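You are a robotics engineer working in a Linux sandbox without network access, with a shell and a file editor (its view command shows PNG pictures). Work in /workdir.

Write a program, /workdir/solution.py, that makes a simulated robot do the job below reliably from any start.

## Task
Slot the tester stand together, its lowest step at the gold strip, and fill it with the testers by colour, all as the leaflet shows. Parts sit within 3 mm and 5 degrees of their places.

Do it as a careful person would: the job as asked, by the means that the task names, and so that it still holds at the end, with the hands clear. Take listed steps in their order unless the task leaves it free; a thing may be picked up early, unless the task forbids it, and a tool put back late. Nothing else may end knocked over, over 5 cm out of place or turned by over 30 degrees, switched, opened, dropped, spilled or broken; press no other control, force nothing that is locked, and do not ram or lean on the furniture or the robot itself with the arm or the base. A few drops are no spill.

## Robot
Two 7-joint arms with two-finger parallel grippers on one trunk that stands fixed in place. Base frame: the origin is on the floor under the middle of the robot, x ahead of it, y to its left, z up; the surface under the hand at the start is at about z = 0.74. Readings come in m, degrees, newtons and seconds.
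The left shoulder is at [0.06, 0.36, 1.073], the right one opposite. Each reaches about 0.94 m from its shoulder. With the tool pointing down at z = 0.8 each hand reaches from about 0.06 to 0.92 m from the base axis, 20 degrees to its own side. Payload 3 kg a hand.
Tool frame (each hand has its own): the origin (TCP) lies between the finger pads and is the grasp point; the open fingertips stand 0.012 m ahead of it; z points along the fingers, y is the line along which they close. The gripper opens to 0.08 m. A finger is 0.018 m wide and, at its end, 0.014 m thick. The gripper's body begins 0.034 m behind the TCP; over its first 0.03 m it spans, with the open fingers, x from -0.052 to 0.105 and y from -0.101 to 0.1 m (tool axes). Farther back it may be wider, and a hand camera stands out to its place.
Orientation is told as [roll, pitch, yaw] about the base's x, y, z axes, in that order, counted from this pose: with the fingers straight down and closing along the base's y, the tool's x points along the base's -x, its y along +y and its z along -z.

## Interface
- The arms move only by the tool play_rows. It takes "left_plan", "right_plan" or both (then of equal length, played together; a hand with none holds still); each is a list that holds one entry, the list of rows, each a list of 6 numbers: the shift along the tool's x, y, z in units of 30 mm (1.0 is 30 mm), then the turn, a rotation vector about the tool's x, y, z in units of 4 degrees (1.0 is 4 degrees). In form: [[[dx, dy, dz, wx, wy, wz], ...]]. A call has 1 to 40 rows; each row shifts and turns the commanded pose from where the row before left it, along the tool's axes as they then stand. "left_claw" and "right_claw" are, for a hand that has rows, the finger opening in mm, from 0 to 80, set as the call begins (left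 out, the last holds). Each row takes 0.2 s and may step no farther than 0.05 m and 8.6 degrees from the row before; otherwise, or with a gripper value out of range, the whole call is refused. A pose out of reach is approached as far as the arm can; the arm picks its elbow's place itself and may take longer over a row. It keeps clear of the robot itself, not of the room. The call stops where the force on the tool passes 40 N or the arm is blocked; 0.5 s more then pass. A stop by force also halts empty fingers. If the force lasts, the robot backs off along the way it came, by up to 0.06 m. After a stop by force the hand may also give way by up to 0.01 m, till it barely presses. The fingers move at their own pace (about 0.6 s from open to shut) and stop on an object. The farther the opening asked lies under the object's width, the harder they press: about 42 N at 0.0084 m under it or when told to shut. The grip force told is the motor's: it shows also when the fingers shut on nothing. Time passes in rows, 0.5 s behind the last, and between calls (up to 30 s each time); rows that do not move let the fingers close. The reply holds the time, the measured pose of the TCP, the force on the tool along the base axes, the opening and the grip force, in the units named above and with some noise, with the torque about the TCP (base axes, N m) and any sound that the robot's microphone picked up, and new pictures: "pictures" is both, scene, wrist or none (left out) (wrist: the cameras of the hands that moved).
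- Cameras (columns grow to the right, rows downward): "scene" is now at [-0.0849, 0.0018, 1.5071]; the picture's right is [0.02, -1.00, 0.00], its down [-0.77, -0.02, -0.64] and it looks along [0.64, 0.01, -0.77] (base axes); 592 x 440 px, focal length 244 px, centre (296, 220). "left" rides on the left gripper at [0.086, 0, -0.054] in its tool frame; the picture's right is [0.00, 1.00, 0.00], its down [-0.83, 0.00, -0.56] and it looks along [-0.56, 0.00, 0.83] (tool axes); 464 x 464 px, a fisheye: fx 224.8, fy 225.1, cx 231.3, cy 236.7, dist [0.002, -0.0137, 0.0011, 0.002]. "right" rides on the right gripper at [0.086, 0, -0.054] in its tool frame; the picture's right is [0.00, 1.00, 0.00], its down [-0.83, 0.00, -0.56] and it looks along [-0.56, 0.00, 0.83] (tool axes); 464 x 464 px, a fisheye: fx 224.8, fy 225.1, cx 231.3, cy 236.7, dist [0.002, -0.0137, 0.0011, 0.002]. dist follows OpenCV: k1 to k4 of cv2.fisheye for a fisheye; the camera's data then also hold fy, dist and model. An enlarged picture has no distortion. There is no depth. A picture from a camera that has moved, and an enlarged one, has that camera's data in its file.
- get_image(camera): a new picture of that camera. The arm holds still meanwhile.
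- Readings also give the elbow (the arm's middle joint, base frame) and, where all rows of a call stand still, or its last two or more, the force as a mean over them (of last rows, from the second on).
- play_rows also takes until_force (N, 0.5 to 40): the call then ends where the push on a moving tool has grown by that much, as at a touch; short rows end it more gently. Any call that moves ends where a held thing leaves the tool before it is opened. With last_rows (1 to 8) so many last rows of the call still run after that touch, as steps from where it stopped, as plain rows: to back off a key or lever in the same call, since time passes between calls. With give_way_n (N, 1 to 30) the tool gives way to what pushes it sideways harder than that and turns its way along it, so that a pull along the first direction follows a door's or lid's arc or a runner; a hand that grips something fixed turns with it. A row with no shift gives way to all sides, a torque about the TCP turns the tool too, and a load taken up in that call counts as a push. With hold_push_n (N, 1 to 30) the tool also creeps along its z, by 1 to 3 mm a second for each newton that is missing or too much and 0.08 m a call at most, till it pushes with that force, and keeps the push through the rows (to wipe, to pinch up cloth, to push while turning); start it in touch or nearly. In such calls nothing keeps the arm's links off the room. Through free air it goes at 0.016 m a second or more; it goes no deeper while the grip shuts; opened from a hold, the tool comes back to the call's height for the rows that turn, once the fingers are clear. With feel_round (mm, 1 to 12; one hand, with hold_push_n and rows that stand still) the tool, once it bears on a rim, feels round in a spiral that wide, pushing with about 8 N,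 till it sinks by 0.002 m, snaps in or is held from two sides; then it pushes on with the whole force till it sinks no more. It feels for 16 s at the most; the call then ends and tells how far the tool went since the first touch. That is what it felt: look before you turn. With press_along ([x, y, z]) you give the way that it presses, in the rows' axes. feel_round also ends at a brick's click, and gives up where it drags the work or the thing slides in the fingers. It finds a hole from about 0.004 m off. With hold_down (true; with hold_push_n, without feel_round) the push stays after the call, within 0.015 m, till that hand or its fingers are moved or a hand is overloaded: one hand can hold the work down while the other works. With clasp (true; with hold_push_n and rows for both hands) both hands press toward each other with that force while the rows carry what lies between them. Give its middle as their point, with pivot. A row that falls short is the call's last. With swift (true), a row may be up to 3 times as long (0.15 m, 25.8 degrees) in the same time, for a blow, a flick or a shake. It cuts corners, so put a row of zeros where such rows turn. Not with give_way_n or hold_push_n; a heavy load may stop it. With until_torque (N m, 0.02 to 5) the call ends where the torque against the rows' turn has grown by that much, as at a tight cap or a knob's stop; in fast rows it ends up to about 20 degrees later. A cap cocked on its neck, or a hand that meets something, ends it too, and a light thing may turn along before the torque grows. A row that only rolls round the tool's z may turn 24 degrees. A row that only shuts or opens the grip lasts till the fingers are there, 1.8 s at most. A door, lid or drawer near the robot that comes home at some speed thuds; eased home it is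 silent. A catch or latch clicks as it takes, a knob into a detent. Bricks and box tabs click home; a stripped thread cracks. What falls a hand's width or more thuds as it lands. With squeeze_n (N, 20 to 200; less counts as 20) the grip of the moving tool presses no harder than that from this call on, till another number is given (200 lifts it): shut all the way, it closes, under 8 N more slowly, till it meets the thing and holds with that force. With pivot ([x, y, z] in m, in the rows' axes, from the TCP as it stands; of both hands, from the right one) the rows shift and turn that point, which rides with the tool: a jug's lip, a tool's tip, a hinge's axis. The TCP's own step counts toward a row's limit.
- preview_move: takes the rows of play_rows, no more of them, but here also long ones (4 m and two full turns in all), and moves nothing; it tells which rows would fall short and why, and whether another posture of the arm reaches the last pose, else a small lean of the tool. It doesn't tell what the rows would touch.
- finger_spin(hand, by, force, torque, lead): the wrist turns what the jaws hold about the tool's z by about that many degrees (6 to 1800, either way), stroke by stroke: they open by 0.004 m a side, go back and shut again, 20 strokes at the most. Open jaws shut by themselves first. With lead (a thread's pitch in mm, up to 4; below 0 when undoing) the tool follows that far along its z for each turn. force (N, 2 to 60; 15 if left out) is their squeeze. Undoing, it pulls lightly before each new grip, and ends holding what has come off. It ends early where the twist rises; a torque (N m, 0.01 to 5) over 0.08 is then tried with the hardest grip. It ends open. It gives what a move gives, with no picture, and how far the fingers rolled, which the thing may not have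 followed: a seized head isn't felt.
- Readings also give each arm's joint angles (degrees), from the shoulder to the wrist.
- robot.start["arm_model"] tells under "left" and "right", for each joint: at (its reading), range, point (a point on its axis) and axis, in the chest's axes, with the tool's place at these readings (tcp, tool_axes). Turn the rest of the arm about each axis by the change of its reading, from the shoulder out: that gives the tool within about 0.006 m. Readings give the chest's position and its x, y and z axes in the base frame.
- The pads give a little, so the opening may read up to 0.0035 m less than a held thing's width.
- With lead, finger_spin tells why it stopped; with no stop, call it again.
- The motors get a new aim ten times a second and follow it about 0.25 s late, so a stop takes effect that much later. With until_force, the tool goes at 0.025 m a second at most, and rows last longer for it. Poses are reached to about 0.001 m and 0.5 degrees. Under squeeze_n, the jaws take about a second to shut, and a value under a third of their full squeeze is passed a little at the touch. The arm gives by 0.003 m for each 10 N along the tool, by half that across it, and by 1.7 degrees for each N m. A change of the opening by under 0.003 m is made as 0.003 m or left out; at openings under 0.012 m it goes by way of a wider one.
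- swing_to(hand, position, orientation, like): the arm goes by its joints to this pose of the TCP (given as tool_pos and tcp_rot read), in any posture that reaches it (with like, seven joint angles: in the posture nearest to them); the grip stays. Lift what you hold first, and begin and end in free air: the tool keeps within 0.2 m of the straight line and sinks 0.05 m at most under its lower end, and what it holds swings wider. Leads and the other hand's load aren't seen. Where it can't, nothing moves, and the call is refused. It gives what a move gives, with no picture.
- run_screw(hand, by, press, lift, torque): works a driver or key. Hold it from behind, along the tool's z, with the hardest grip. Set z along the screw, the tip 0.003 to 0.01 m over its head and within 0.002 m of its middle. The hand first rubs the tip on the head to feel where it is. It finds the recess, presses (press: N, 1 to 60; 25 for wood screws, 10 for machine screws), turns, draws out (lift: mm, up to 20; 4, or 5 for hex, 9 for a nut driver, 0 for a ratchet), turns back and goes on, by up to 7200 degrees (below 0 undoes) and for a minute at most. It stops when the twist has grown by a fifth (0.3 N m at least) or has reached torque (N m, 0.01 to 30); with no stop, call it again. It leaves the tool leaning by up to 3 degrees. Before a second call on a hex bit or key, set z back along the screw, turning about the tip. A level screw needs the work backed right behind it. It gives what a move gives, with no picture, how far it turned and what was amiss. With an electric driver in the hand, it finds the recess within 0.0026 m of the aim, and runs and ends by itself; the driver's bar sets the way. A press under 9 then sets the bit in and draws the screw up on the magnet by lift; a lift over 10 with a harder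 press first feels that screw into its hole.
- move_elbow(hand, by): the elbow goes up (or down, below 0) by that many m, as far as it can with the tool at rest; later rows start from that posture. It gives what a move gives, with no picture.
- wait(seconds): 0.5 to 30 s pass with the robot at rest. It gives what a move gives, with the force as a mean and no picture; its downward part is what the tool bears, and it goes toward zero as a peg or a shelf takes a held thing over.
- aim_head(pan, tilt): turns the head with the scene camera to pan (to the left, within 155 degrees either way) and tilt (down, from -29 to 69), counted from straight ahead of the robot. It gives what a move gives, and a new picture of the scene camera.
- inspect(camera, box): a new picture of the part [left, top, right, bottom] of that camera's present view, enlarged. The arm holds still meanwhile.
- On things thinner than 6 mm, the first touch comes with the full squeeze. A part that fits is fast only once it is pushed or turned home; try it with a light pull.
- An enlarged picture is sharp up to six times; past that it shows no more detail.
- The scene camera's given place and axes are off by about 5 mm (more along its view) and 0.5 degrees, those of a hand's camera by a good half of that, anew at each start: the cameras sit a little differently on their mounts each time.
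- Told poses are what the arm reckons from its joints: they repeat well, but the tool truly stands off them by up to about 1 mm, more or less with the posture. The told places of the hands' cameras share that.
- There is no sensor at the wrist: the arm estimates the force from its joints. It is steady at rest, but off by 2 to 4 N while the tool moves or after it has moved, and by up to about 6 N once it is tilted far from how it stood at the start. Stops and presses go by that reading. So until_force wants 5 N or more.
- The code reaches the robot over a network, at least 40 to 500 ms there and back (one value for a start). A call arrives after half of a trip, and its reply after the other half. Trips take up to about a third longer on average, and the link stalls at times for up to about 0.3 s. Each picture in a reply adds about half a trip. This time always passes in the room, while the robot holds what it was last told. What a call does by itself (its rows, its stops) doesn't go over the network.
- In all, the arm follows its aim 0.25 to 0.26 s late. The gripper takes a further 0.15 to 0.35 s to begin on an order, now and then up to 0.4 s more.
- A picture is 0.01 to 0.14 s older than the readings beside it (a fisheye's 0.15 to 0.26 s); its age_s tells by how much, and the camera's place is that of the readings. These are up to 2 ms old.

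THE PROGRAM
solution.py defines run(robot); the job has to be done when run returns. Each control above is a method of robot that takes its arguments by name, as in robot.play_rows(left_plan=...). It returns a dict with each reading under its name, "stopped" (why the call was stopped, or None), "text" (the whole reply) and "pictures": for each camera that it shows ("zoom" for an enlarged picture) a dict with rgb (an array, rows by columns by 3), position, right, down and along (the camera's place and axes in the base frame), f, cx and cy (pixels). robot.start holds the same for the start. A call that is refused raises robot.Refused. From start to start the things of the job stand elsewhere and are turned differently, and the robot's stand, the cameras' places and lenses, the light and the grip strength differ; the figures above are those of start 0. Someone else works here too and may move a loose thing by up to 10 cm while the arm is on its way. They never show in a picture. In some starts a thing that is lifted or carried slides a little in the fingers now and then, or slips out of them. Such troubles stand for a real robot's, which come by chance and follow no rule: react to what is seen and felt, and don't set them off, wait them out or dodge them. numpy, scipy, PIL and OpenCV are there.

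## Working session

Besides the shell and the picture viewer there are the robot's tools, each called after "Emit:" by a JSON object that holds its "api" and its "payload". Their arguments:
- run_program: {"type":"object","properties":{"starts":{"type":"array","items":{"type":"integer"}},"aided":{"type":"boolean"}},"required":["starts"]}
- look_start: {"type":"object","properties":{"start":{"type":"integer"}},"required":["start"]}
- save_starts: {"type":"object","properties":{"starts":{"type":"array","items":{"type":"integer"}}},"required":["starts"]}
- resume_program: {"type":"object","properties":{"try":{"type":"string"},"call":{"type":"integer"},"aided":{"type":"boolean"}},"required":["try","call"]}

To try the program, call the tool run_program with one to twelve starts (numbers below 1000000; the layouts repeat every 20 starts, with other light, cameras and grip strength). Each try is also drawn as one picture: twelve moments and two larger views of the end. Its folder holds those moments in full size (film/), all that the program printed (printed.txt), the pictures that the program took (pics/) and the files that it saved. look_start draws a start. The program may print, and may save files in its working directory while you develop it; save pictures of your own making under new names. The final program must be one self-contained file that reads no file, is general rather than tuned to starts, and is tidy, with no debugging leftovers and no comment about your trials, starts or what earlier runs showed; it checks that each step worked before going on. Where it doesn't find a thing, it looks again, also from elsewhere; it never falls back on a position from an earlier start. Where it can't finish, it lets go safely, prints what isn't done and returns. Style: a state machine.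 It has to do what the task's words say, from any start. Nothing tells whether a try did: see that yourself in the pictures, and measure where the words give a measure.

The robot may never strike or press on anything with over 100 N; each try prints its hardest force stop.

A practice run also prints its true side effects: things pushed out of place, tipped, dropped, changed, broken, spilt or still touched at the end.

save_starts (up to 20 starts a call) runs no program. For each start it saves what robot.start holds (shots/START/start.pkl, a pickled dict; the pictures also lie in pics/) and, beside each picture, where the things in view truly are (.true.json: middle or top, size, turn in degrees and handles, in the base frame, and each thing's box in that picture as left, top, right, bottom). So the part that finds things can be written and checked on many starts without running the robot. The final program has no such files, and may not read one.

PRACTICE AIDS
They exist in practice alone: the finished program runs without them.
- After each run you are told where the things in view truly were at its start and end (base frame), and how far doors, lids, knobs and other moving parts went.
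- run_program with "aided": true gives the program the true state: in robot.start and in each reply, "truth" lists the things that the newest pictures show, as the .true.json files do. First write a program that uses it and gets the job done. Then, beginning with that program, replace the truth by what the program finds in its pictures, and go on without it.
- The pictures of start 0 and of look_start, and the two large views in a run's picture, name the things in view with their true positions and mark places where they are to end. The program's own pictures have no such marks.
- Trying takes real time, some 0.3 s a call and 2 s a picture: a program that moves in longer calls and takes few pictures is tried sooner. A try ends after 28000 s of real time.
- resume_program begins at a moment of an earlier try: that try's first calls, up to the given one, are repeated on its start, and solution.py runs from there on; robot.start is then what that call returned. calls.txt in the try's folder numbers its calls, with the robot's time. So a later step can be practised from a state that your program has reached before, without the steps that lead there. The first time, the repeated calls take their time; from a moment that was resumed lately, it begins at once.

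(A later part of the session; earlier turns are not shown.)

```bash
cd /workdir; cat src/60_planning.py
```

```text
# ---------------------------------------------------------------------------------------------------
# Planning: which arm, which grip, which way
# ---------------------------------------------------------------------------------------------------

LEAST_ROOM = 5.0    # degrees to a joint's end
LEAST_GAP = 3.0     # between the hand and what it must not touch; less for a thing that is hard to get at
RULED_OUT = -99.0
HOOK_LEANS = (35, 24, 15)  # of the hand that draws the plinth; the more it leans, the deeper it hooks into the slot
SEAT_TURNS = {0: 0.0, 12: 0.15, -12: 0.15, 24: 0.4, -24: 0.4}  # a tester goes in with the camera toward the gold strip


def hook_pose(lean):
    """The leaning tool with its fingertips' edges sunk into a slot that is 10 wide and runs along y."""
    angle = np.radians(2 * lean)
    return tool_pose((5 * np.cos(angle), 0, -5 * np.sin(angle)), 0, -lean) @ shift(9, 0, -12)


@dataclass
class Plan:
    """One thing's way: the arm takes it, turned by turn, with the grip, and sets it at the goal."""
    thing: Thing
    arm: Arm
    grip: Grip
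    turn: float
    goal: np.ndarray = None  # on the plinth if seating, else in the base frame
    seating: bool = False

    @property
    def pick(self):
        return self.thing.pose @ turn(z=self.turn) @ self.grip.tool

    def likeness(self, arm, grip, yaw):
        """0 for another arm, 1 for the same arm, 2 if it also takes the thing in the same way."""
        return (arm is self.arm) * (1 + (grip is self.grip and abs(yaw - self.turn) < 40))


class Planner:
    def __init__(self, world, arms):
        self.world, self.arms = world, arms

    def room(self, arm, poses):
        """The joints' room at each pose and on the way down to it, and the postures there."""
        poses = np.array(poses)
        joints, room = arm.chain.solve(np.concatenate([poses, raised(poses, 120)]))
        return room.reshape(2, -1).min(0), joints[:len(poses)]

    def rate(self, arm, poses, opening, solids, failures=0):
        """How well the arm can work at each pose, from 0 to 2; far below 0 where it can't."""
        room, joints = self.room(arm, poses)
        merits, reached = np.full(len(room), RULED_OUT), room > LEAST_ROOM
        if reached.any():
            solids = solids + [other.chain.upper_arm for other in self.arms if other is not arm]
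            skins = spread(hand_skin(opening), np.array(poses)[reached])
            gaps = np.minimum(clearance(skins, solids), arm.chain.limb_gaps(joints[reached], solids))
            across = np.maximum(-np.array(poses)[reached, 1, 3] * np.sign(arm.chain.shoulder[1]) - 80, 0)
            merit = np.minimum(room[reached], 30) / 30 + np.minimum(gaps, 15) / 15 - across / 250
            clear = (gaps > max(0, LEAST_GAP - failures / 2)) & (skins[..., 2].min(1) > TABLE_Z)
            merits[reached] = np.where(clear, merit, RULED_OUT)
        return merits

    def seat_goals(self, thing):
        """The poses on the plinth in which a thing may be seated, with their costs."""
        if thing.is_round:
            return [(thing.seat @ turn(z=90 + yaw), cost) for yaw, cost in SEAT_TURNS.items()]
        return [(thing.seat @ turn(z=yaw), yaw / 600) for yaw in thing.turns]

    def plan(self, thing, arms, goals, seating=False, ignoring=()):
        """The best plan that brings a thing to one of the goals, or None."""
        solids = self.world.solids([thing, thing.parent, *ignoring, *self.world.held()])
        base = self.world.plinth.pose if seating else np.eye(4)
        best, best_merit = None, RULED_OUT / 2
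        for arm in arms:
            for grip in [grip for grip in thing.grips if grip.lying == thing.is_lying]:
                picks = thing.picks(grip)
                takes = self.rate(arm, picks, grip.opening, solids, thing.failures)
                takes -= [angle_between(arm.aim, pick) / 500 for pick in picks]
                takes -= [sum(bad.likeness(arm, grip, yaw) for bad in thing.bad_plans) * 0.3 for yaw in thing.turns]
                puts = np.zeros(1)
                if goals and takes.max() > RULED_OUT / 2:
                    puts = self.rate(arm, [base @ goal @ grip.tool for goal, _ in goals], grip.release, solids)
                    puts -= [cost for _, cost in goals]
                merit = takes.max() + puts.max() - grip.cost - distance(arm.aim, picks[0]) / 3000
                if merit > best_merit:
                    goal = goals[puts.argmax()][0] if goals else None
                    best, best_merit = Plan(thing, arm, grip, thing.turns[takes.argmax()], goal, seating), merit
        return best

    def plan_seating(self, thing, arms, ignoring=()):
        if thing.is_lying and not thing.is_round:  # first a cheek is stood on the table, and a brace changes hands
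            return self.plan(thing, arms, self.spare_goals(thing) if thing.shape is CHEEK else [], ignoring=ignoring)
        return self.plan(thing, arms, self.seat_goals(thing), True, ignoring)

    def plan_held(self, thing, goals, seating):
        """The best way to set a thing at one of the goals as it sits in the fingers, or None."""
        arm, grip = thing.parent, thing.grip
        base = self.world.plinth.pose if seating else np.eye(4)
        poses = [base @ goal @ inverse(thing.local) for goal, _ in goals]
        merits = self.rate(arm, poses, grip.release, self.world.solids(self.world.held())) - [cost for _, cost in goals]
        return Plan(thing, arm, grip, 0, goals[merits.argmax()][0], seating) if merits.max() > RULED_OUT / 2 else None

    def is_clear(self, plan):
        solids = self.world.solids([plan.thing, plan.thing.parent])
        return self.rate(plan.arm, [plan.pick], plan.grip.opening, solids, plan.thing.failures)[0] > RULED_OUT

    def hand_space(self, plan):
        """Points on the hand where the plan takes its thing, and where it seats it."""
        poses = [plan.pick] + ([self.world.plinth.pose @ plan.goal @ plan.grip.tool] if plan.seating else [])
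        return spread(hand_skin(plan.grip.opening), np.array(poses)).reshape(-1, 3)

    def seating_room(self, thing, arm, bases):
        """The joints' room for seating a thing with the arm, at each pose of the plinth."""
        goals, grips = [goal for goal, _ in self.seat_goals(thing)], thing.upright_grips
        if thing.is_round:
            goals, grips = goals[:1], grips[:1]
        elif thing.local is not None and thing.parent not in self.arms and not thing.is_lying:
            grips = [grip for grip in grips if self.room(arm, thing.picks(grip))[0].max() > LEAST_ROOM]
        if not grips:
            return np.full(len(bases), RULED_OUT)
        poses = [base @ goal @ grip.tool for base in bases for goal in goals for grip in grips]
        return self.room(arm, poses)[0].reshape(len(bases), -1).max(1)

    def can_seat(self, thing, arm):
        """Whether the arm can work at the thing's seat, once no loose tester is in the way."""
        world, grips = self.world, thing.upright_grips
        poses = [world.plinth.pose @ goal @ grip.tool for goal, _ in self.seat_goals(thing) for grip in grips]
        solids = world.solids([thing, *world.loose_testers(), *world.held()])
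        return self.rate(arm, poses, grips[0].release, solids).max() > RULED_OUT

    def spare_spots(self, thing, keep_clear):
        """Free places on the table from where the thing can be taken again later, with their costs."""
        world = self.world
        spots = grid(np.arange(320, 720, 25), np.arange(-600, 601, 25), (0,) if thing.is_round else (0, 90))
        spots = [shift(x, y, TABLE_Z) @ turn(z=yaw) for x, y, yaw in spots]
        width = 2 if thing.is_round and thing.is_lying else 1
        skins = spread(thing.shape.skin[::6] * (width, width, 0) + (0, 0, 15), np.array(spots))
        gaps = clearance(skins, world.solids([thing]))
        if len(keep_clear):
            gaps = np.minimum(gaps, cKDTree(keep_clear[:, :2]).query(skins[..., :2])[0].min(1))
        takers = [thing.parent] if thing is world.sign else [arm for arm in self.arms if self.can_seat(thing, arm)]
        reach = [min(distance(spot, frame(arm.chain.shoulder)) for arm in takers or self.arms) for spot in spots]
        tried = [bad.goal for bad in thing.bad_plans if bad.goal is not None and not bad.seating]
        costs = np.maximum(np.array(reach) - 700, 0) / 50 - np.minimum(gaps, 70) / 40
        costs += [np.interp(distance(spot, thing.pose), (0, 60, 800), (2, 0, 1)) for spot in spots]
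        costs += [sum(2 * (distance(spot, goal) < 100) for goal in tried) for spot in spots]
        margin = 20 if thing.is_round else 70
        free = [i for i in np.argsort(costs) if gaps[i] > 22 and world.on_table(skins[i, ::4], margin)]
        return [(spots[i], costs[i]) for i in free[:40]]

    def rests(self, thing):
        """The ways in which a thing can rest on the table, with their costs."""
        yaws = (0, 90, 180, 270) if thing.is_round else (0, 180)
        rests = [(shift(z=-thing.shape.skin[:, 2].min()) @ turn(z=yaw), 0) for yaw in yaws]
        if thing is self.world.brace:  # held by its edges, it can only be laid flat
            rests += [(shift(z=3) @ turn(z=yaw) @ turn(x=roll) @ shift(z=-20), 3) for yaw in yaws for roll in (90, -90)]
        if thing.is_round and thing.is_lying:  # one that can't be stood up yet is laid where it can
            rests += [(turn(z=yaw) @ thing.fallen.rest, 5) for yaw in range(0, 360, 45)]
        if thing.parent in self.arms:  # as a last resort, it is set down as it hangs in the fingers
            hang = frame(axes=thing.pose[:3, :3])
            rests += [(raised(hang, -apply(hang, thing.shape.skin)[:, 2].min()), 12)]
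        return rests

    def spare_goals(self, thing, keep_clear=()):
        """The poses in which a thing may be set down on the table, with their costs."""
        spots, rests = self.spare_spots(thing, keep_clear), self.rests(thing)
        goals = [(spot @ rest, spot_cost + rest_cost) for spot, spot_cost in spots for rest, rest_cost in rests]
        poses = np.array([goal for goal, _ in goals]).reshape(-1, 4, 4)
        again = np.array([thing.shape is CHEEK or thing.is_round and tilt_of(pose) > 45 for pose in poses], bool)
        eases = np.zeros(len(poses))
        if again.any():
            eases[again] = self.retaking(thing, poses[again])
        return [(goal, cost - ease) for (goal, cost), ease in zip(goals, eases)]

    def retaking(self, thing, poses):
        """How well a thing can be taken at each pose: a cheek to seat it, a lying tester to stand it up."""
        solids, merits = self.world.solids([thing, *self.world.held()]), [np.full(len(poses), -10.0)]
        seat = self.world.plinth.pose @ thing.seat
        for arm in self.arms:
            if thing.is_round:
                grips = [grip for grip in thing.grips if grip.lying][:1]
            else:
                grips = [grip for grip in thing.upright_grips if self.room(arm, [seat @ grip.tool])[0] > LEAST_ROOM]
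            merits += [self.rate(arm, poses @ grip.tool, grip.opening, solids) - grip.cost for grip in grips]
        return np.max(merits, 0)

    def plinth_way(self, goal, hook=None):
        """Points that the plinth covers on its way to a pose, with the hand that draws it by the hook."""
        start, points = self.world.plinth.pose, slab(-135, 135, -112, 112, -14, 15)
        poses = [shift(*(share * (goal - start)[:3, 3])) @ start for share in np.linspace(0, 1, 8)]
        if hook is not None:
            points = np.r_[points, apply(hook, hand_skin(80))]
        return spread(points, np.array(poses)).reshape(-1, 3)

    def workplace(self):
        """The nearest pose to which the plinth can be drawn so that all the seats are in reach; None if it is there."""
        world = self.world
        fixed = world.solids([world.plinth, *world.children(world.plinth), *world.testers])
        offsets = sorted(grid(np.arange(-300, 101, 20), np.arange(-160, 161, 20)), key=np.linalg.norm)
        bases = [shift(*offset) @ world.plinth.pose for offset in offsets]
        least = min(12.0, clearance(self.plinth_way(bases[0]), fixed) - 2)
        bases = bases[:1] + [base for base in bases[1:] if world.on_table(apply(base, border(135, 112, 0)[::5]), 5)
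                             and clearance(self.plinth_way(base), fixed) > least]
        best, best_room = None, RULED_OUT
        for batch in [bases[:1]] + [bases[k:k + 25] for k in range(1, len(bases), 25)]:
            rooms = np.min([np.max([self.seating_room(thing, arm, batch) for arm in self.arms], 0)
                            for thing in world.waiting()], 0)
            for base, room in zip(batch, rooms):
                if room > best_room + 1:
                    best, best_room = base, room
                if room > (LEAST_ROOM + 4 if base is bases[0] else LEAST_ROOM + 12):
                    return None if base is bases[0] else base
        return None if best is bases[0] else best

    def plan_drag(self, goal, arms):
        """The arm and the tool's pose on the plinth for drawing it to a pose by one of its slots, or two Nones."""
        plinth = self.world.plinth
        y = 5 + np.copysign(23, (inverse(plinth.pose) @ goal)[1, 3])  # a finger lies against the slot's leading end
        for lean, ignoring in product(HOOK_LEANS, ((), self.world.loose_testers())):
            hooks = np.array([shift(x, y) @ turn(z=yaw) @ hook_pose(lean)
                              for x in (-CHEEK_X, CHEEK_X) for yaw in (0, 180)])
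            solids = self.world.solids([plinth, *ignoring])
            merits = np.array([sum(self.rate(arm, base @ hooks, 80, solids) for base in (plinth.pose, goal))
                               for arm in arms])
            arm, hook = np.unravel_index(merits.argmax(), merits.shape)
            if merits.max() > RULED_OUT / 2:
                return arms[arm], hooks[hook]
        return None, None

    def viewpoint(self, arm, point, yaw, height):
        """A pose within reach from which the hand's camera, turned by yaw from the arm's bearing, sees the point."""
        way = np.array(point[:2]) - arm.chain.shoulder[:2]
        yaw = np.degrees(np.arctan2(way[1], way[0])) + yaw * (1 if arm.side == "right" else -1)
        spots = [point[:2] - unit(way) * back for back in range(0, 400, 20)]
        poses = [tool_pose((*spot, TABLE_Z + height), yaw, -10) @ shift(x=-25) for spot in spots]
        return poses[int(np.argmax(np.minimum(self.rate(arm, poses, 80, self.world.solids()), 1.4)))]

    def route(self, arm, goal):
        """The lowest clear way over to the goal: the pose to rise to, and for each swing its poses and last posture."""
        held = self.world.children(arm)
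        loads = [apply(thing.local, thing.shape.skin) for thing in held]
        skin = np.concatenate([hand_skin(round(arm.gap))[::3], *loads])
        solids = self.world.solids(held)
        for other in self.arms:
            if other is not arm:
                solids += other.solids
        shares = np.linspace(0, 1, 25)
        best, best_gap = None, -np.inf
        for stations in self.ways(arm, goal):
            joints = np.concatenate([a + shares[:, None] * (b - a) for (_, a), (_, b) in zip(stations, stations[1:])])
            tools = arm.chain.forward(joints)[0]
            skins = spread(skin, tools)
            gaps = np.minimum(clearance(skins, solids), skins[..., 2].min(1) - TABLE_Z)
            gaps = np.minimum(gaps, arm.chain.limb_gaps(joints, solids))
            gap = (gaps - np.interp(np.linspace(0, 1, len(gaps)), (0, 0.2, 0.8, 1), (18, 35, 35, 18))).min()
            if gap > best_gap:
                best, best_gap = (stations, joints, tools), gap
            if gap > 0:
                break
        stations, joints, tools = best
        swings = []
        for first, (end, last) in zip(range(0, len(tools), 25), stations[1:]):
            leg = tools[first:first + 25, :3, 3]
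            strays = np.linalg.norm(leg - leg[0] - shares[:, None] * (leg[-1] - leg[0]), axis=1).max() > 150
            if strays or leg[:, 2].min() < min(leg[0, 2], leg[-1, 2]) - 35:
                swings.append((tools[first + 3:first + 13:3], joints[first + 12]))
                first += 12
            swings.append(([*tools[first + 3:first - first % 25 + 24:3], end], last))
        return stations[0][0], swings

    def ways(self, arm, goal):
        """Ever higher ways to the goal, straight or by way of the arm's own side, as lists of (pose, posture)."""
        heights = np.arange(min(arm.aim[2, 3], goal[2, 3]) // 25 * 25, 1250, 25)
        columns = []
        for pose, guess in ((arm.aim, arm.joints), (goal, None)):
            poses = [raised(pose, max(0, height - pose[2, 3])) for height in heights]
            joints, room = arm.chain.solve(poses, guess)
            highest = np.maximum.accumulate(np.where(room > 2, np.arange(len(poses)), 0))
            columns.append([(poses[k], joints[k]) for k in highest])
        for height, start, end in zip(heights, *columns):
            yield [start, end]
            if height > 1050:
                hub = frame((420, 0.5 * arm.chain.shoulder[1], height), end[0][:3, :3])
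                joints, room = arm.chain.solve([hub], end[1])
                if room[0] > 2:
                    yield [start, (hub, joints[0]), end]
```

```bash
cd /workdir; cat src/10_shapes.py src/40_arms.py
```

```text
# ---------------------------------------------------------------------------------------------------
# Shapes: edges for the cameras, solids for hiding and for keeping clear
# ---------------------------------------------------------------------------------------------------

@dataclass
class Solid:
    """A box, its upright edges rounded by radius (a cylinder where it has no width of its own)."""
    pose: np.ndarray
    half: np.ndarray
    radius: float = 0.0

    def moved(self, pose):
        return Solid(pose @ self.pose, self.half, self.radius)

    @property
    def extent(self):
        return self.half + (self.radius, self.radius, 0)

    def distance(self, points):
        excess = np.abs((points - self.pose[:3, 3]) @ self.pose[:3, :3]) - self.half
        x, y, z = excess[..., 0], excess[..., 1], excess[..., 2]
        side = np.hypot(np.maximum(x, 0), np.maximum(y, 0)) + np.minimum(np.maximum(x, y), 0) - self.radius
        return np.hypot(np.maximum(side, 0), np.maximum(z, 0)) + np.minimum(np.maximum(side, z), 0)

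    def hides(self, eye, points, grow=0.0):
        """Which of the points lie behind this solid as seen from eye."""
        start = (eye - self.pose[:3, 3]) @ self.pose[:3, :3]
        ray = (points - eye) @ self.pose[:3, :3]
        ray = np.where(np.abs(ray) < 1e-9, 1e-9, ray)
        near, far = (-self.extent - grow - start) / ray, (self.extent + grow - start) / ray
        enter, leave = np.minimum(near, far).max(-1), np.maximum(near, far).min(-1)
        return (enter < leave) & (enter < 1) & (leave > 0)

    def skin(self, step):
        """Points all over the surface."""
        points = grid(*[np.linspace(-e, e, int(np.ceil(2 * e / step)) + 1) for e in self.extent])
        points = points[(np.abs(points) > self.extent - 1e-6).any(1)]
        if self.radius:
            points[:, :2] *= np.minimum(1, self.radius / np.maximum(np.hypot(*points[:, :2].T), 1e-6))[:, None]
        return apply(self.pose, points)


def box(x0, x1, y0, y1, z0, z1):
    low, high = np.array([x0, y0, z0], float), np.array([x1, y1, z1], float)
    return Solid(frame((low + high) / 2), np.abs(high - low) / 2)


def cylinder(radius, z0, z1):
    return Solid(shift(z=(z0 + z1) / 2), np.array([0, 0, abs(z1 - z0) / 2]), radius)


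def moved(solids, pose):
    return [solid.moved(pose) for solid in solids]


def clearance(points, solids):
    """The least distance from each set of points (last axis but one) to the solids."""
    least = np.full(points.shape[:-2], 200.0)
    low, high = points.reshape(-1, 3).min(0), points.reshape(-1, 3).max(0)
    for solid in solids:
        reach = np.abs(solid.pose[:3, :3]) @ solid.extent + 100
        if (solid.pose[:3, 3] > low - reach).all() and (solid.pose[:3, 3] < high + reach).all():
            least = np.minimum(least, solid.distance(points).min(-1))
    return least


class Shape:
    """A flat-faced part. Each edge sample is a point, a tangent and the normals of its two faces."""

    def __init__(self, solids=()):
        self.solids = list(solids)
        self.samples = np.zeros((0, 4, 3))

    def line(self, a, b, face, other_face, step=4.0, least=1):
        a, b = np.array(a, float), np.array(b, float)
        count = max(least, int(np.linalg.norm(b - a) / step))
        shares = (np.arange(count) + 1) / (count + 1) if least > 1 else (np.arange(count) + 0.5) / count
        rows = [(a + share * (b - a), unit(b - a), face, other_face) for share in shares]
        self.samples = np.concatenate([self.samples, np.array(rows, float)])

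    def prism(self, outline, low, high, upright=False):
        """An anticlockwise outline in x, y drawn out along z, or (upright) one in x, z drawn out along y."""
        order = [0, 2, 1] if upright else [0, 1, 2]
        outline = np.array(outline, float)
        sides = np.roll(outline, -1, 0) - outline
        normals = np.c_[unit(sides[:, ::-1] * (1, -1)), np.zeros(len(sides))][:, order]
        axis = np.eye(3)[2][order]
        for i, (corner, side) in enumerate(zip(outline, sides)):
            ends = [np.r_[corner, level][order] for level in (low, high)]
            self.line(*ends, normals[i - 1], normals[i], step=3.0, least=4)
            if np.hypot(*side) > 4:
                for end, face in zip(ends, (-axis, axis)):
                    self.line(end, end + np.r_[side, 0][order], normals[i], face)
        return self

    def rim(self, outline, z, up=1):
        """The outline of an opening or an inlay in a level face."""
        for a, b in zip(outline, np.roll(outline, -1, 0)):
            self.line((*a, z), (*b, z), (0, 0, up), (0, 0, up), step=3.0)
        return self

    def add(self, other, pose):
        samples = other.samples @ pose[:3, :3].T
        samples[:, 0] += pose[:3, 3]
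        self.samples = np.concatenate([self.samples, samples])
        self.solids += moved(other.solids, pose)
        return self

    def edges(self, eye):
        """Points and tangents of the edges that show from eye."""
        points, tangents = self.samples[:, 0], self.samples[:, 1]
        facing = np.einsum("nk,nfk->nf", unit(eye - points), self.samples[:, 2:])
        grazing = (facing.min(1) > 0) & (facing.min(1) < 0.06)
        seen = (facing.max(1) > 0.01) & ~grazing
        for solid in self.solids:
            seen &= ~solid.hides(eye, points + 0.3 * self.samples[:, 2:].sum(1), grow=-0.1)
        return points[seen], tangents[seen]

    @cached_property
    def skin(self):
        return np.concatenate([solid.skin(10) for solid in self.solids])

    def overlaps(self, pose, solids):
        """Whether a good share of the part, at that pose, would lie inside the solids."""
        core = 0.9 * self.skin + 0.1 * self.skin.mean(0)
        return np.mean(clearance(apply(pose, core)[:, None], solids) < 0) > 0.15


class Turned(Shape):
    """A round part, by its outline of (radius, z) from the foot up; its colour changes at the heights in bands."""

    def __init__(self, outline, bands, solids):
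        super().__init__(solids)
        self.outline, self.bands = np.array(outline, float), bands
        self.radius, self.height = self.outline.max(0)

    def edges(self, eye):
        corners, sides = self.outline[:-1], np.diff(self.outline, axis=0)
        bearing, span = np.arctan2(eye[1], eye[0]), np.hypot(*eye[:2])
        slant = sides[:, 1] * corners[:, 0] + sides[:, 0] * (eye[2] - corners[:, 1])
        limbs = np.arccos(np.clip(slant / np.maximum(sides[:, 1] * span, 1e-6), -1, 1))  # how far round each side shows
        samples = [(0, 0, 0, 0, 0, 0)]  # radius, z and angle, and the tangent outward, upward and round
        for index, (corner, side, limb) in enumerate(zip(corners, sides, limbs)):
            count = int(np.hypot(*side) / 2.5 + 0.3) * (0.2 < limb < np.pi - 0.2)
            samples += [(*(corner + side * (k + 0.5) / count), way * limb, *unit(side), 0)
                        for k in range(count) for way in (-1, 1)]
            first, last = sorted((limbs[index - 1], limb))
            first = 0.0 if corner[1] in self.bands else first
            count = int((last - first) * corner[0] / 1.5 + 0.5)
            samples += [(*corner, way * (first + (last - first) * (k + 0.5) / count), 0, 0, 1)
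                        for k in range(count) for way in (-1, 1)]
        radius, z, angle, outward, upward, around = np.array(samples[1:]).T
        cos, sin = np.cos(bearing + angle), np.sin(bearing + angle)
        points = np.c_[radius * cos, radius * sin, z]
        tangents = np.c_[outward * cos - around * sin, outward * sin + around * cos, upward]
        rays = points[:, None] + unit(eye - points)[:, None] * np.arange(1, 90, 1.5)[:, None]
        inside = np.interp(rays[..., 2], self.outline[:, 1], self.outline[:, 0]) - np.hypot(rays[..., 0], rays[..., 1])
        seen = inside.max(1) < 0.2
        return points[seen], tangents[seen]


CHAMFER = 1.5
CHEEK_X = 108.3  # how far each cheek stands from the stand's middle
STEPS = ((-73, 20), (-15, 52), (43, 84))  # middle and height of the cheek's steps


def tab(middle, width, foot, height):
    """The outline of a chamfered tab, from right to left."""
    right, left, top, ease = middle + width / 2, middle - width / 2, foot + height, CHAMFER
    return [(right, foot), (right, top - ease), (right - ease, top),
            (left + ease, top), (left, top - ease), (left, foot)]


def notch(middle, width, mouth, depth):
    """The outline of a notch with a chamfered mouth, from right to left; it opens upward if depth > 0."""
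    right, left, ease = middle + width / 2, middle - width / 2, np.sign(depth) * CHAMFER
    return [(right + CHAMFER, mouth), (right, mouth - ease), (right, mouth - depth),
            (left, mouth - depth), (left, mouth - ease), (left - CHAMFER, mouth)]


def make_cheek():
    """x runs from the low front to the post at the back; z = 0 is the shoulder above the tenon."""
    outline = [(-102, 0), (-80, 0), (-80, -12.5), (-78.5, -14), (78.5, -14), (80, -12.5), (80, 0), (102, 0), (102, 135)]
    outline += notch(87, 7, 135, 22) + [(72, 135)]
    solids = [box(-80, 80, -4.5, 4.5, -14, 0), box(72, 102, -4.5, 4.5, 0, 135)]
    for middle, height in STEPS[::-1]:
        outline += [(middle + 29, height)] + (notch(5, 7, height, 20) if height == 52 else [])
        outline += tab(middle, 20, height, 12) + [(middle - 29, height)]
        solids += [box(middle - 29, middle + 29, -4.5, 4.5, 0, height),
                   box(middle - 10, middle + 10, -4.5, 4.5, height, height + 11)]
    return Shape(solids).prism(outline, -4.5, 4.5, upright=True)


def make_board(height, notch_depth):
    """The brace or the sign, standing on its notched edge."""
    outline = [(-125, 0)] + notch(-CHEEK_X, 10, 0, -notch_depth)[::-1] + notch(CHEEK_X, 10, 0, -notch_depth)[::-1]
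    outline += [(125, 0), (125, height), (-125, height)]
    return Shape([box(-125, 125, -3, 3, 0, height)]).prism(outline, -3, 3, upright=True)


def make_shelf(pockets, radius):
    shape = Shape([box(-125, 125, -27, 27, 0, 12)]).prism(rectangle(-125, 125, -27, 27), 0, 12)
    for x in (-CHEEK_X, CHEEK_X):
        hole = rectangle(x - 5, x + 5, -10.5, 10.5)
        shape.rim(hole, 12).rim(hole, 0, up=-1)
    for x in pockets:
        shape.rim(circle(radius, 32, (x, 0)), 12)
    return shape


def make_plinth():
    """z = 0 is the top; the gold strip runs along the front, at -y."""
    shape = Shape([box(-135, 135, -112, 112, -26, 0)]).prism(rectangle(-135, 135, -112, 112), -26, 0)
    for x in (-CHEEK_X, CHEEK_X):
        shape.rim(rectangle(x - 5, x + 5, -75.5, 85.5), 0)
    shape.rim(rectangle(-90, 90, -110, -100), 0)
    x, y, z = shape.samples[:, 0].T
    shape.samples = shape.samples[(y > -111) | (abs(x) > 94) | (z < -1)]  # the strip outshines the edge beside it
    return shape


BOTTLE_POCKETS, POT_POCKETS = (-75, -25, 25, 75), (-64.1, 0, 64.1)
PLINTH, CHEEK, BRACE, SIGN = make_plinth(), make_cheek(), make_board(40, 20), make_board(110, 14)
BOTTLE_SHELF, POT_SHELF = make_shelf(BOTTLE_POCKETS, 14.85), make_shelf(POT_POCKETS, 21)
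BOTTLE = [(0, 0), (13.1, 0), (13.8, 0.7), (13.8, 51.5), (9.5, 57), (9.5, 58)]
SPRAY = Turned(BOTTLE + [(9.5, 69.2), (9.6, 87), (8.6, 88), (0, 88)], (58, 69.2),
               [cylinder(14, 0, 55), cylinder(9.5, 55, 88)])
DROPPER = Turned(BOTTLE + [(9.5, 70), (5.1, 70), (5.1, 77), (5.8, 84), (5.2, 88.3), (2.5, 89.2), (0, 89.2)], (58, 70),
                 [cylinder(14, 0, 55), cylinder(9.5, 55, 70), cylinder(6, 70, 89)])
POT = Turned([(0, 0), (18.7, 0), (20.2, 1.5), (20.2, 40), (19.2, 41), (0, 41)], (), [cylinder(20, 0, 41)])
RACK = Shape([box(-135, 135, -95, 95, -20, 0)]).prism(rectangle(-135, 135, -95, 95), -20, 0)
RACK_SLOTS = ((CHEEK, shift(y=75)), (CHEEK, shift(y=25)), (BRACE, shift(0, -25, -14)), (SIGN, shift(0, -75, -14)))

LEAFLET_FACE = turn(y=30)
LEAFLET = Shape([box(0, 195, -212, 212, 0, 4), box(35, 195, -212, 212, 0, 45)])
LEAFLET.add(Shape([box(0, 40, -212, 212, 0, 304)]).prism(rectangle(0, 4, -212, 212), 0, 304), LEAFLET_FACE)

# ---------------------------------------------------------------------------------------------------
# Driving the robot
# ---------------------------------------------------------------------------------------------------

class Stopped(Exception):
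    """A move that should have been free met something, or lost what it carried."""


class Link:
    """The robot's controls, and its latest readings."""

    def __init__(self, robot):
        self.robot, self.reply = robot, robot.start

    def call(self, control, **arguments):
        self.reply = getattr(self.robot, control)(**arguments)
        return self.reply

    def close_up(self, camera, whole, points, hand=()):
        """The part of a camera's whole view that shows the points, enlarged."""
        pixels = np.clip(whole.pixels(points), 0, whole.size)
        reply = self.robot.inspect(camera=camera, box=[int(value) for value in (*pixels.min(0), *pixels.max(0))])
        return View(reply["pictures"]["zoom"], inverse(whole.told) @ whole.pose, hand)


class Arm:
    """One arm: its readings, its moves, its camera and what it holds."""

    def __init__(self, link, side):
        start = link.robot.start
        chest = frame(np.array(start["chest position"]) * 1000, np.array(start["chest axes"]).T)
        self.link, self.side = link, side
        self.chain = Chain(start["arm_model"][side], chest)
        self.aim = self.pose
        self.camera_correction = np.eye(4)

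    def reading(self, name):
        return np.array(self.link.reply[f"{self.side}_{name}"], float)

    @property
    def pose(self):
        axes = Rotation.from_euler("xyz", self.reading("tcp_rot"), degrees=True).as_matrix()
        return frame(self.reading("tool_pos") * 1000, axes) @ DOWN

    @property
    def joints(self):
        return self.reading("joint angles")

    @property
    def gap(self):
        return float(self.reading("finger_gap")) * 1000

    @property
    def is_empty(self):
        """Whether the fingers have shut on nothing."""
        return self.gap < 2

    @property
    def solids(self):
        """The hand and the forearm."""
        limbs = [Solid(frame(middle), np.full(3, 50.0)) for middle in self.chain.limbs(self.joints[None])[0]]
        return moved(fingers(self.gap) + PALM + CAMERA_AND_WRIST, self.pose) + limbs

    def play(self, rows, opening=None, **options):
        """Play rows of changes in mm and degrees; tells whether they ran to their end."""
        if opening is not None:
            options[f"{self.side}_claw"] = float(opening)
        rows = (np.array(rows) / (30, 30, 30, 4, 4, 4)).tolist()
        return not self.link.call("play_rows", **{f"{self.side}_plan": [rows]}, **options)["stopped"]

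    def glide(self, *poses, step=45, rest=0, **options):
        """Go through the poses in straight lines; with until_force, tells whether the tool met nothing."""
        rows, here = [], self.aim
        for pose in poses:
            change = change_of(inverse(here) @ pose)
            count = int(max(np.linalg.norm(change[:3]) / step, np.linalg.norm(change[3:]) / 8)) + 1
            stations = [nudge(change * k / count) for k in range(count + 1)]
            rows += [change_of(inverse(a) @ b) for a, b in zip(stations, stations[1:])]
            here = pose
        rows += [np.zeros(6)] * rest
        through = all(self.play(rows[k:k + 40], **options) for k in range(0, len(rows), 40))
        self.note_arrival(here)
        if not through and "until_force" not in options:
            raise Stopped(self.link.reply["stopped"])
        return through

    def set_fingers(self, opening):
        """Open or shut the fingers; tells whether they got there without a stop."""
        through = self.play([np.zeros(6)], opening)
        self.aim = self.aim if through else self.pose
        return through

    def feel_for_pocket(self):
        """Push down lightly and feel round till the held thing sinks in."""
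        self.play([np.zeros(6)] * 3, hold_push_n=10, feel_round=3, press_along=(-self.aim[2, :3]).tolist())
        self.aim = self.pose

    def drag(self, way, push):
        """Press the fingertips on what they touch, and draw it along the way (x, y) in short steps."""
        goal = self.pose[:2, 3] + way
        for _ in range(int(np.linalg.norm(way) / 8) + 12):
            force, left = self.reading("contact_force")[2], goal - self.pose[:2, 3]
            if left @ unit(way) < 3:
                break
            along = unit(left) * min(np.linalg.norm(left), 8) * (force > 0.7 * push)
            step = np.r_[along, np.clip((force - push) / 3.5, -5, 2)]
            self.aim = shift(*step) @ self.aim
            if not self.play([np.r_[step @ self.aim[:3, :3] / 3, 0, 0, 0]] * 3):
                raise Stopped(self.link.reply["stopped"])
        self.glide(raised(self.pose, 3), raised(self.pose, 20), step=6)

    def swing(self, poses, joints):
        """Go by the joints to the last of the poses, in free air; through them in rows if the robot finds no way."""
        end = poses[-1]
        angles = Rotation.from_matrix((end @ inverse(DOWN))[:3, :3]).as_euler("xyz", degrees=True)
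        try:
            self.link.call("swing_to", hand=self.side, position=(end[:3, 3] / 1000).tolist(),
                           orientation=angles.tolist(), like=np.array(joints).tolist())
            self.note_arrival(end)
        except self.link.robot.Refused:
            self.glide(*poses)
        if self.link.reply["stopped"] or distance(self.pose, end) > 10:
            raise Stopped(self.link.reply["stopped"])

    def note_arrival(self, pose):
        """Rows go on from the pose last commanded, unless the tool was kept from it."""
        miss = change_of(inverse(pose) @ self.pose)
        self.aim = pose if np.linalg.norm(miss[:3]) < 1.5 and np.linalg.norm(miss[3:]) < 0.8 else self.pose

    def look(self, *poses, **options):
        """Go through the poses, come to rest and take a picture."""
        self.glide(*poses, rest=2, pictures="wrist", **options)
        return View(self.link.reply["pictures"][self.side], self.camera_correction,
                    moved(fingers(self.gap) + PALM, self.pose))
```

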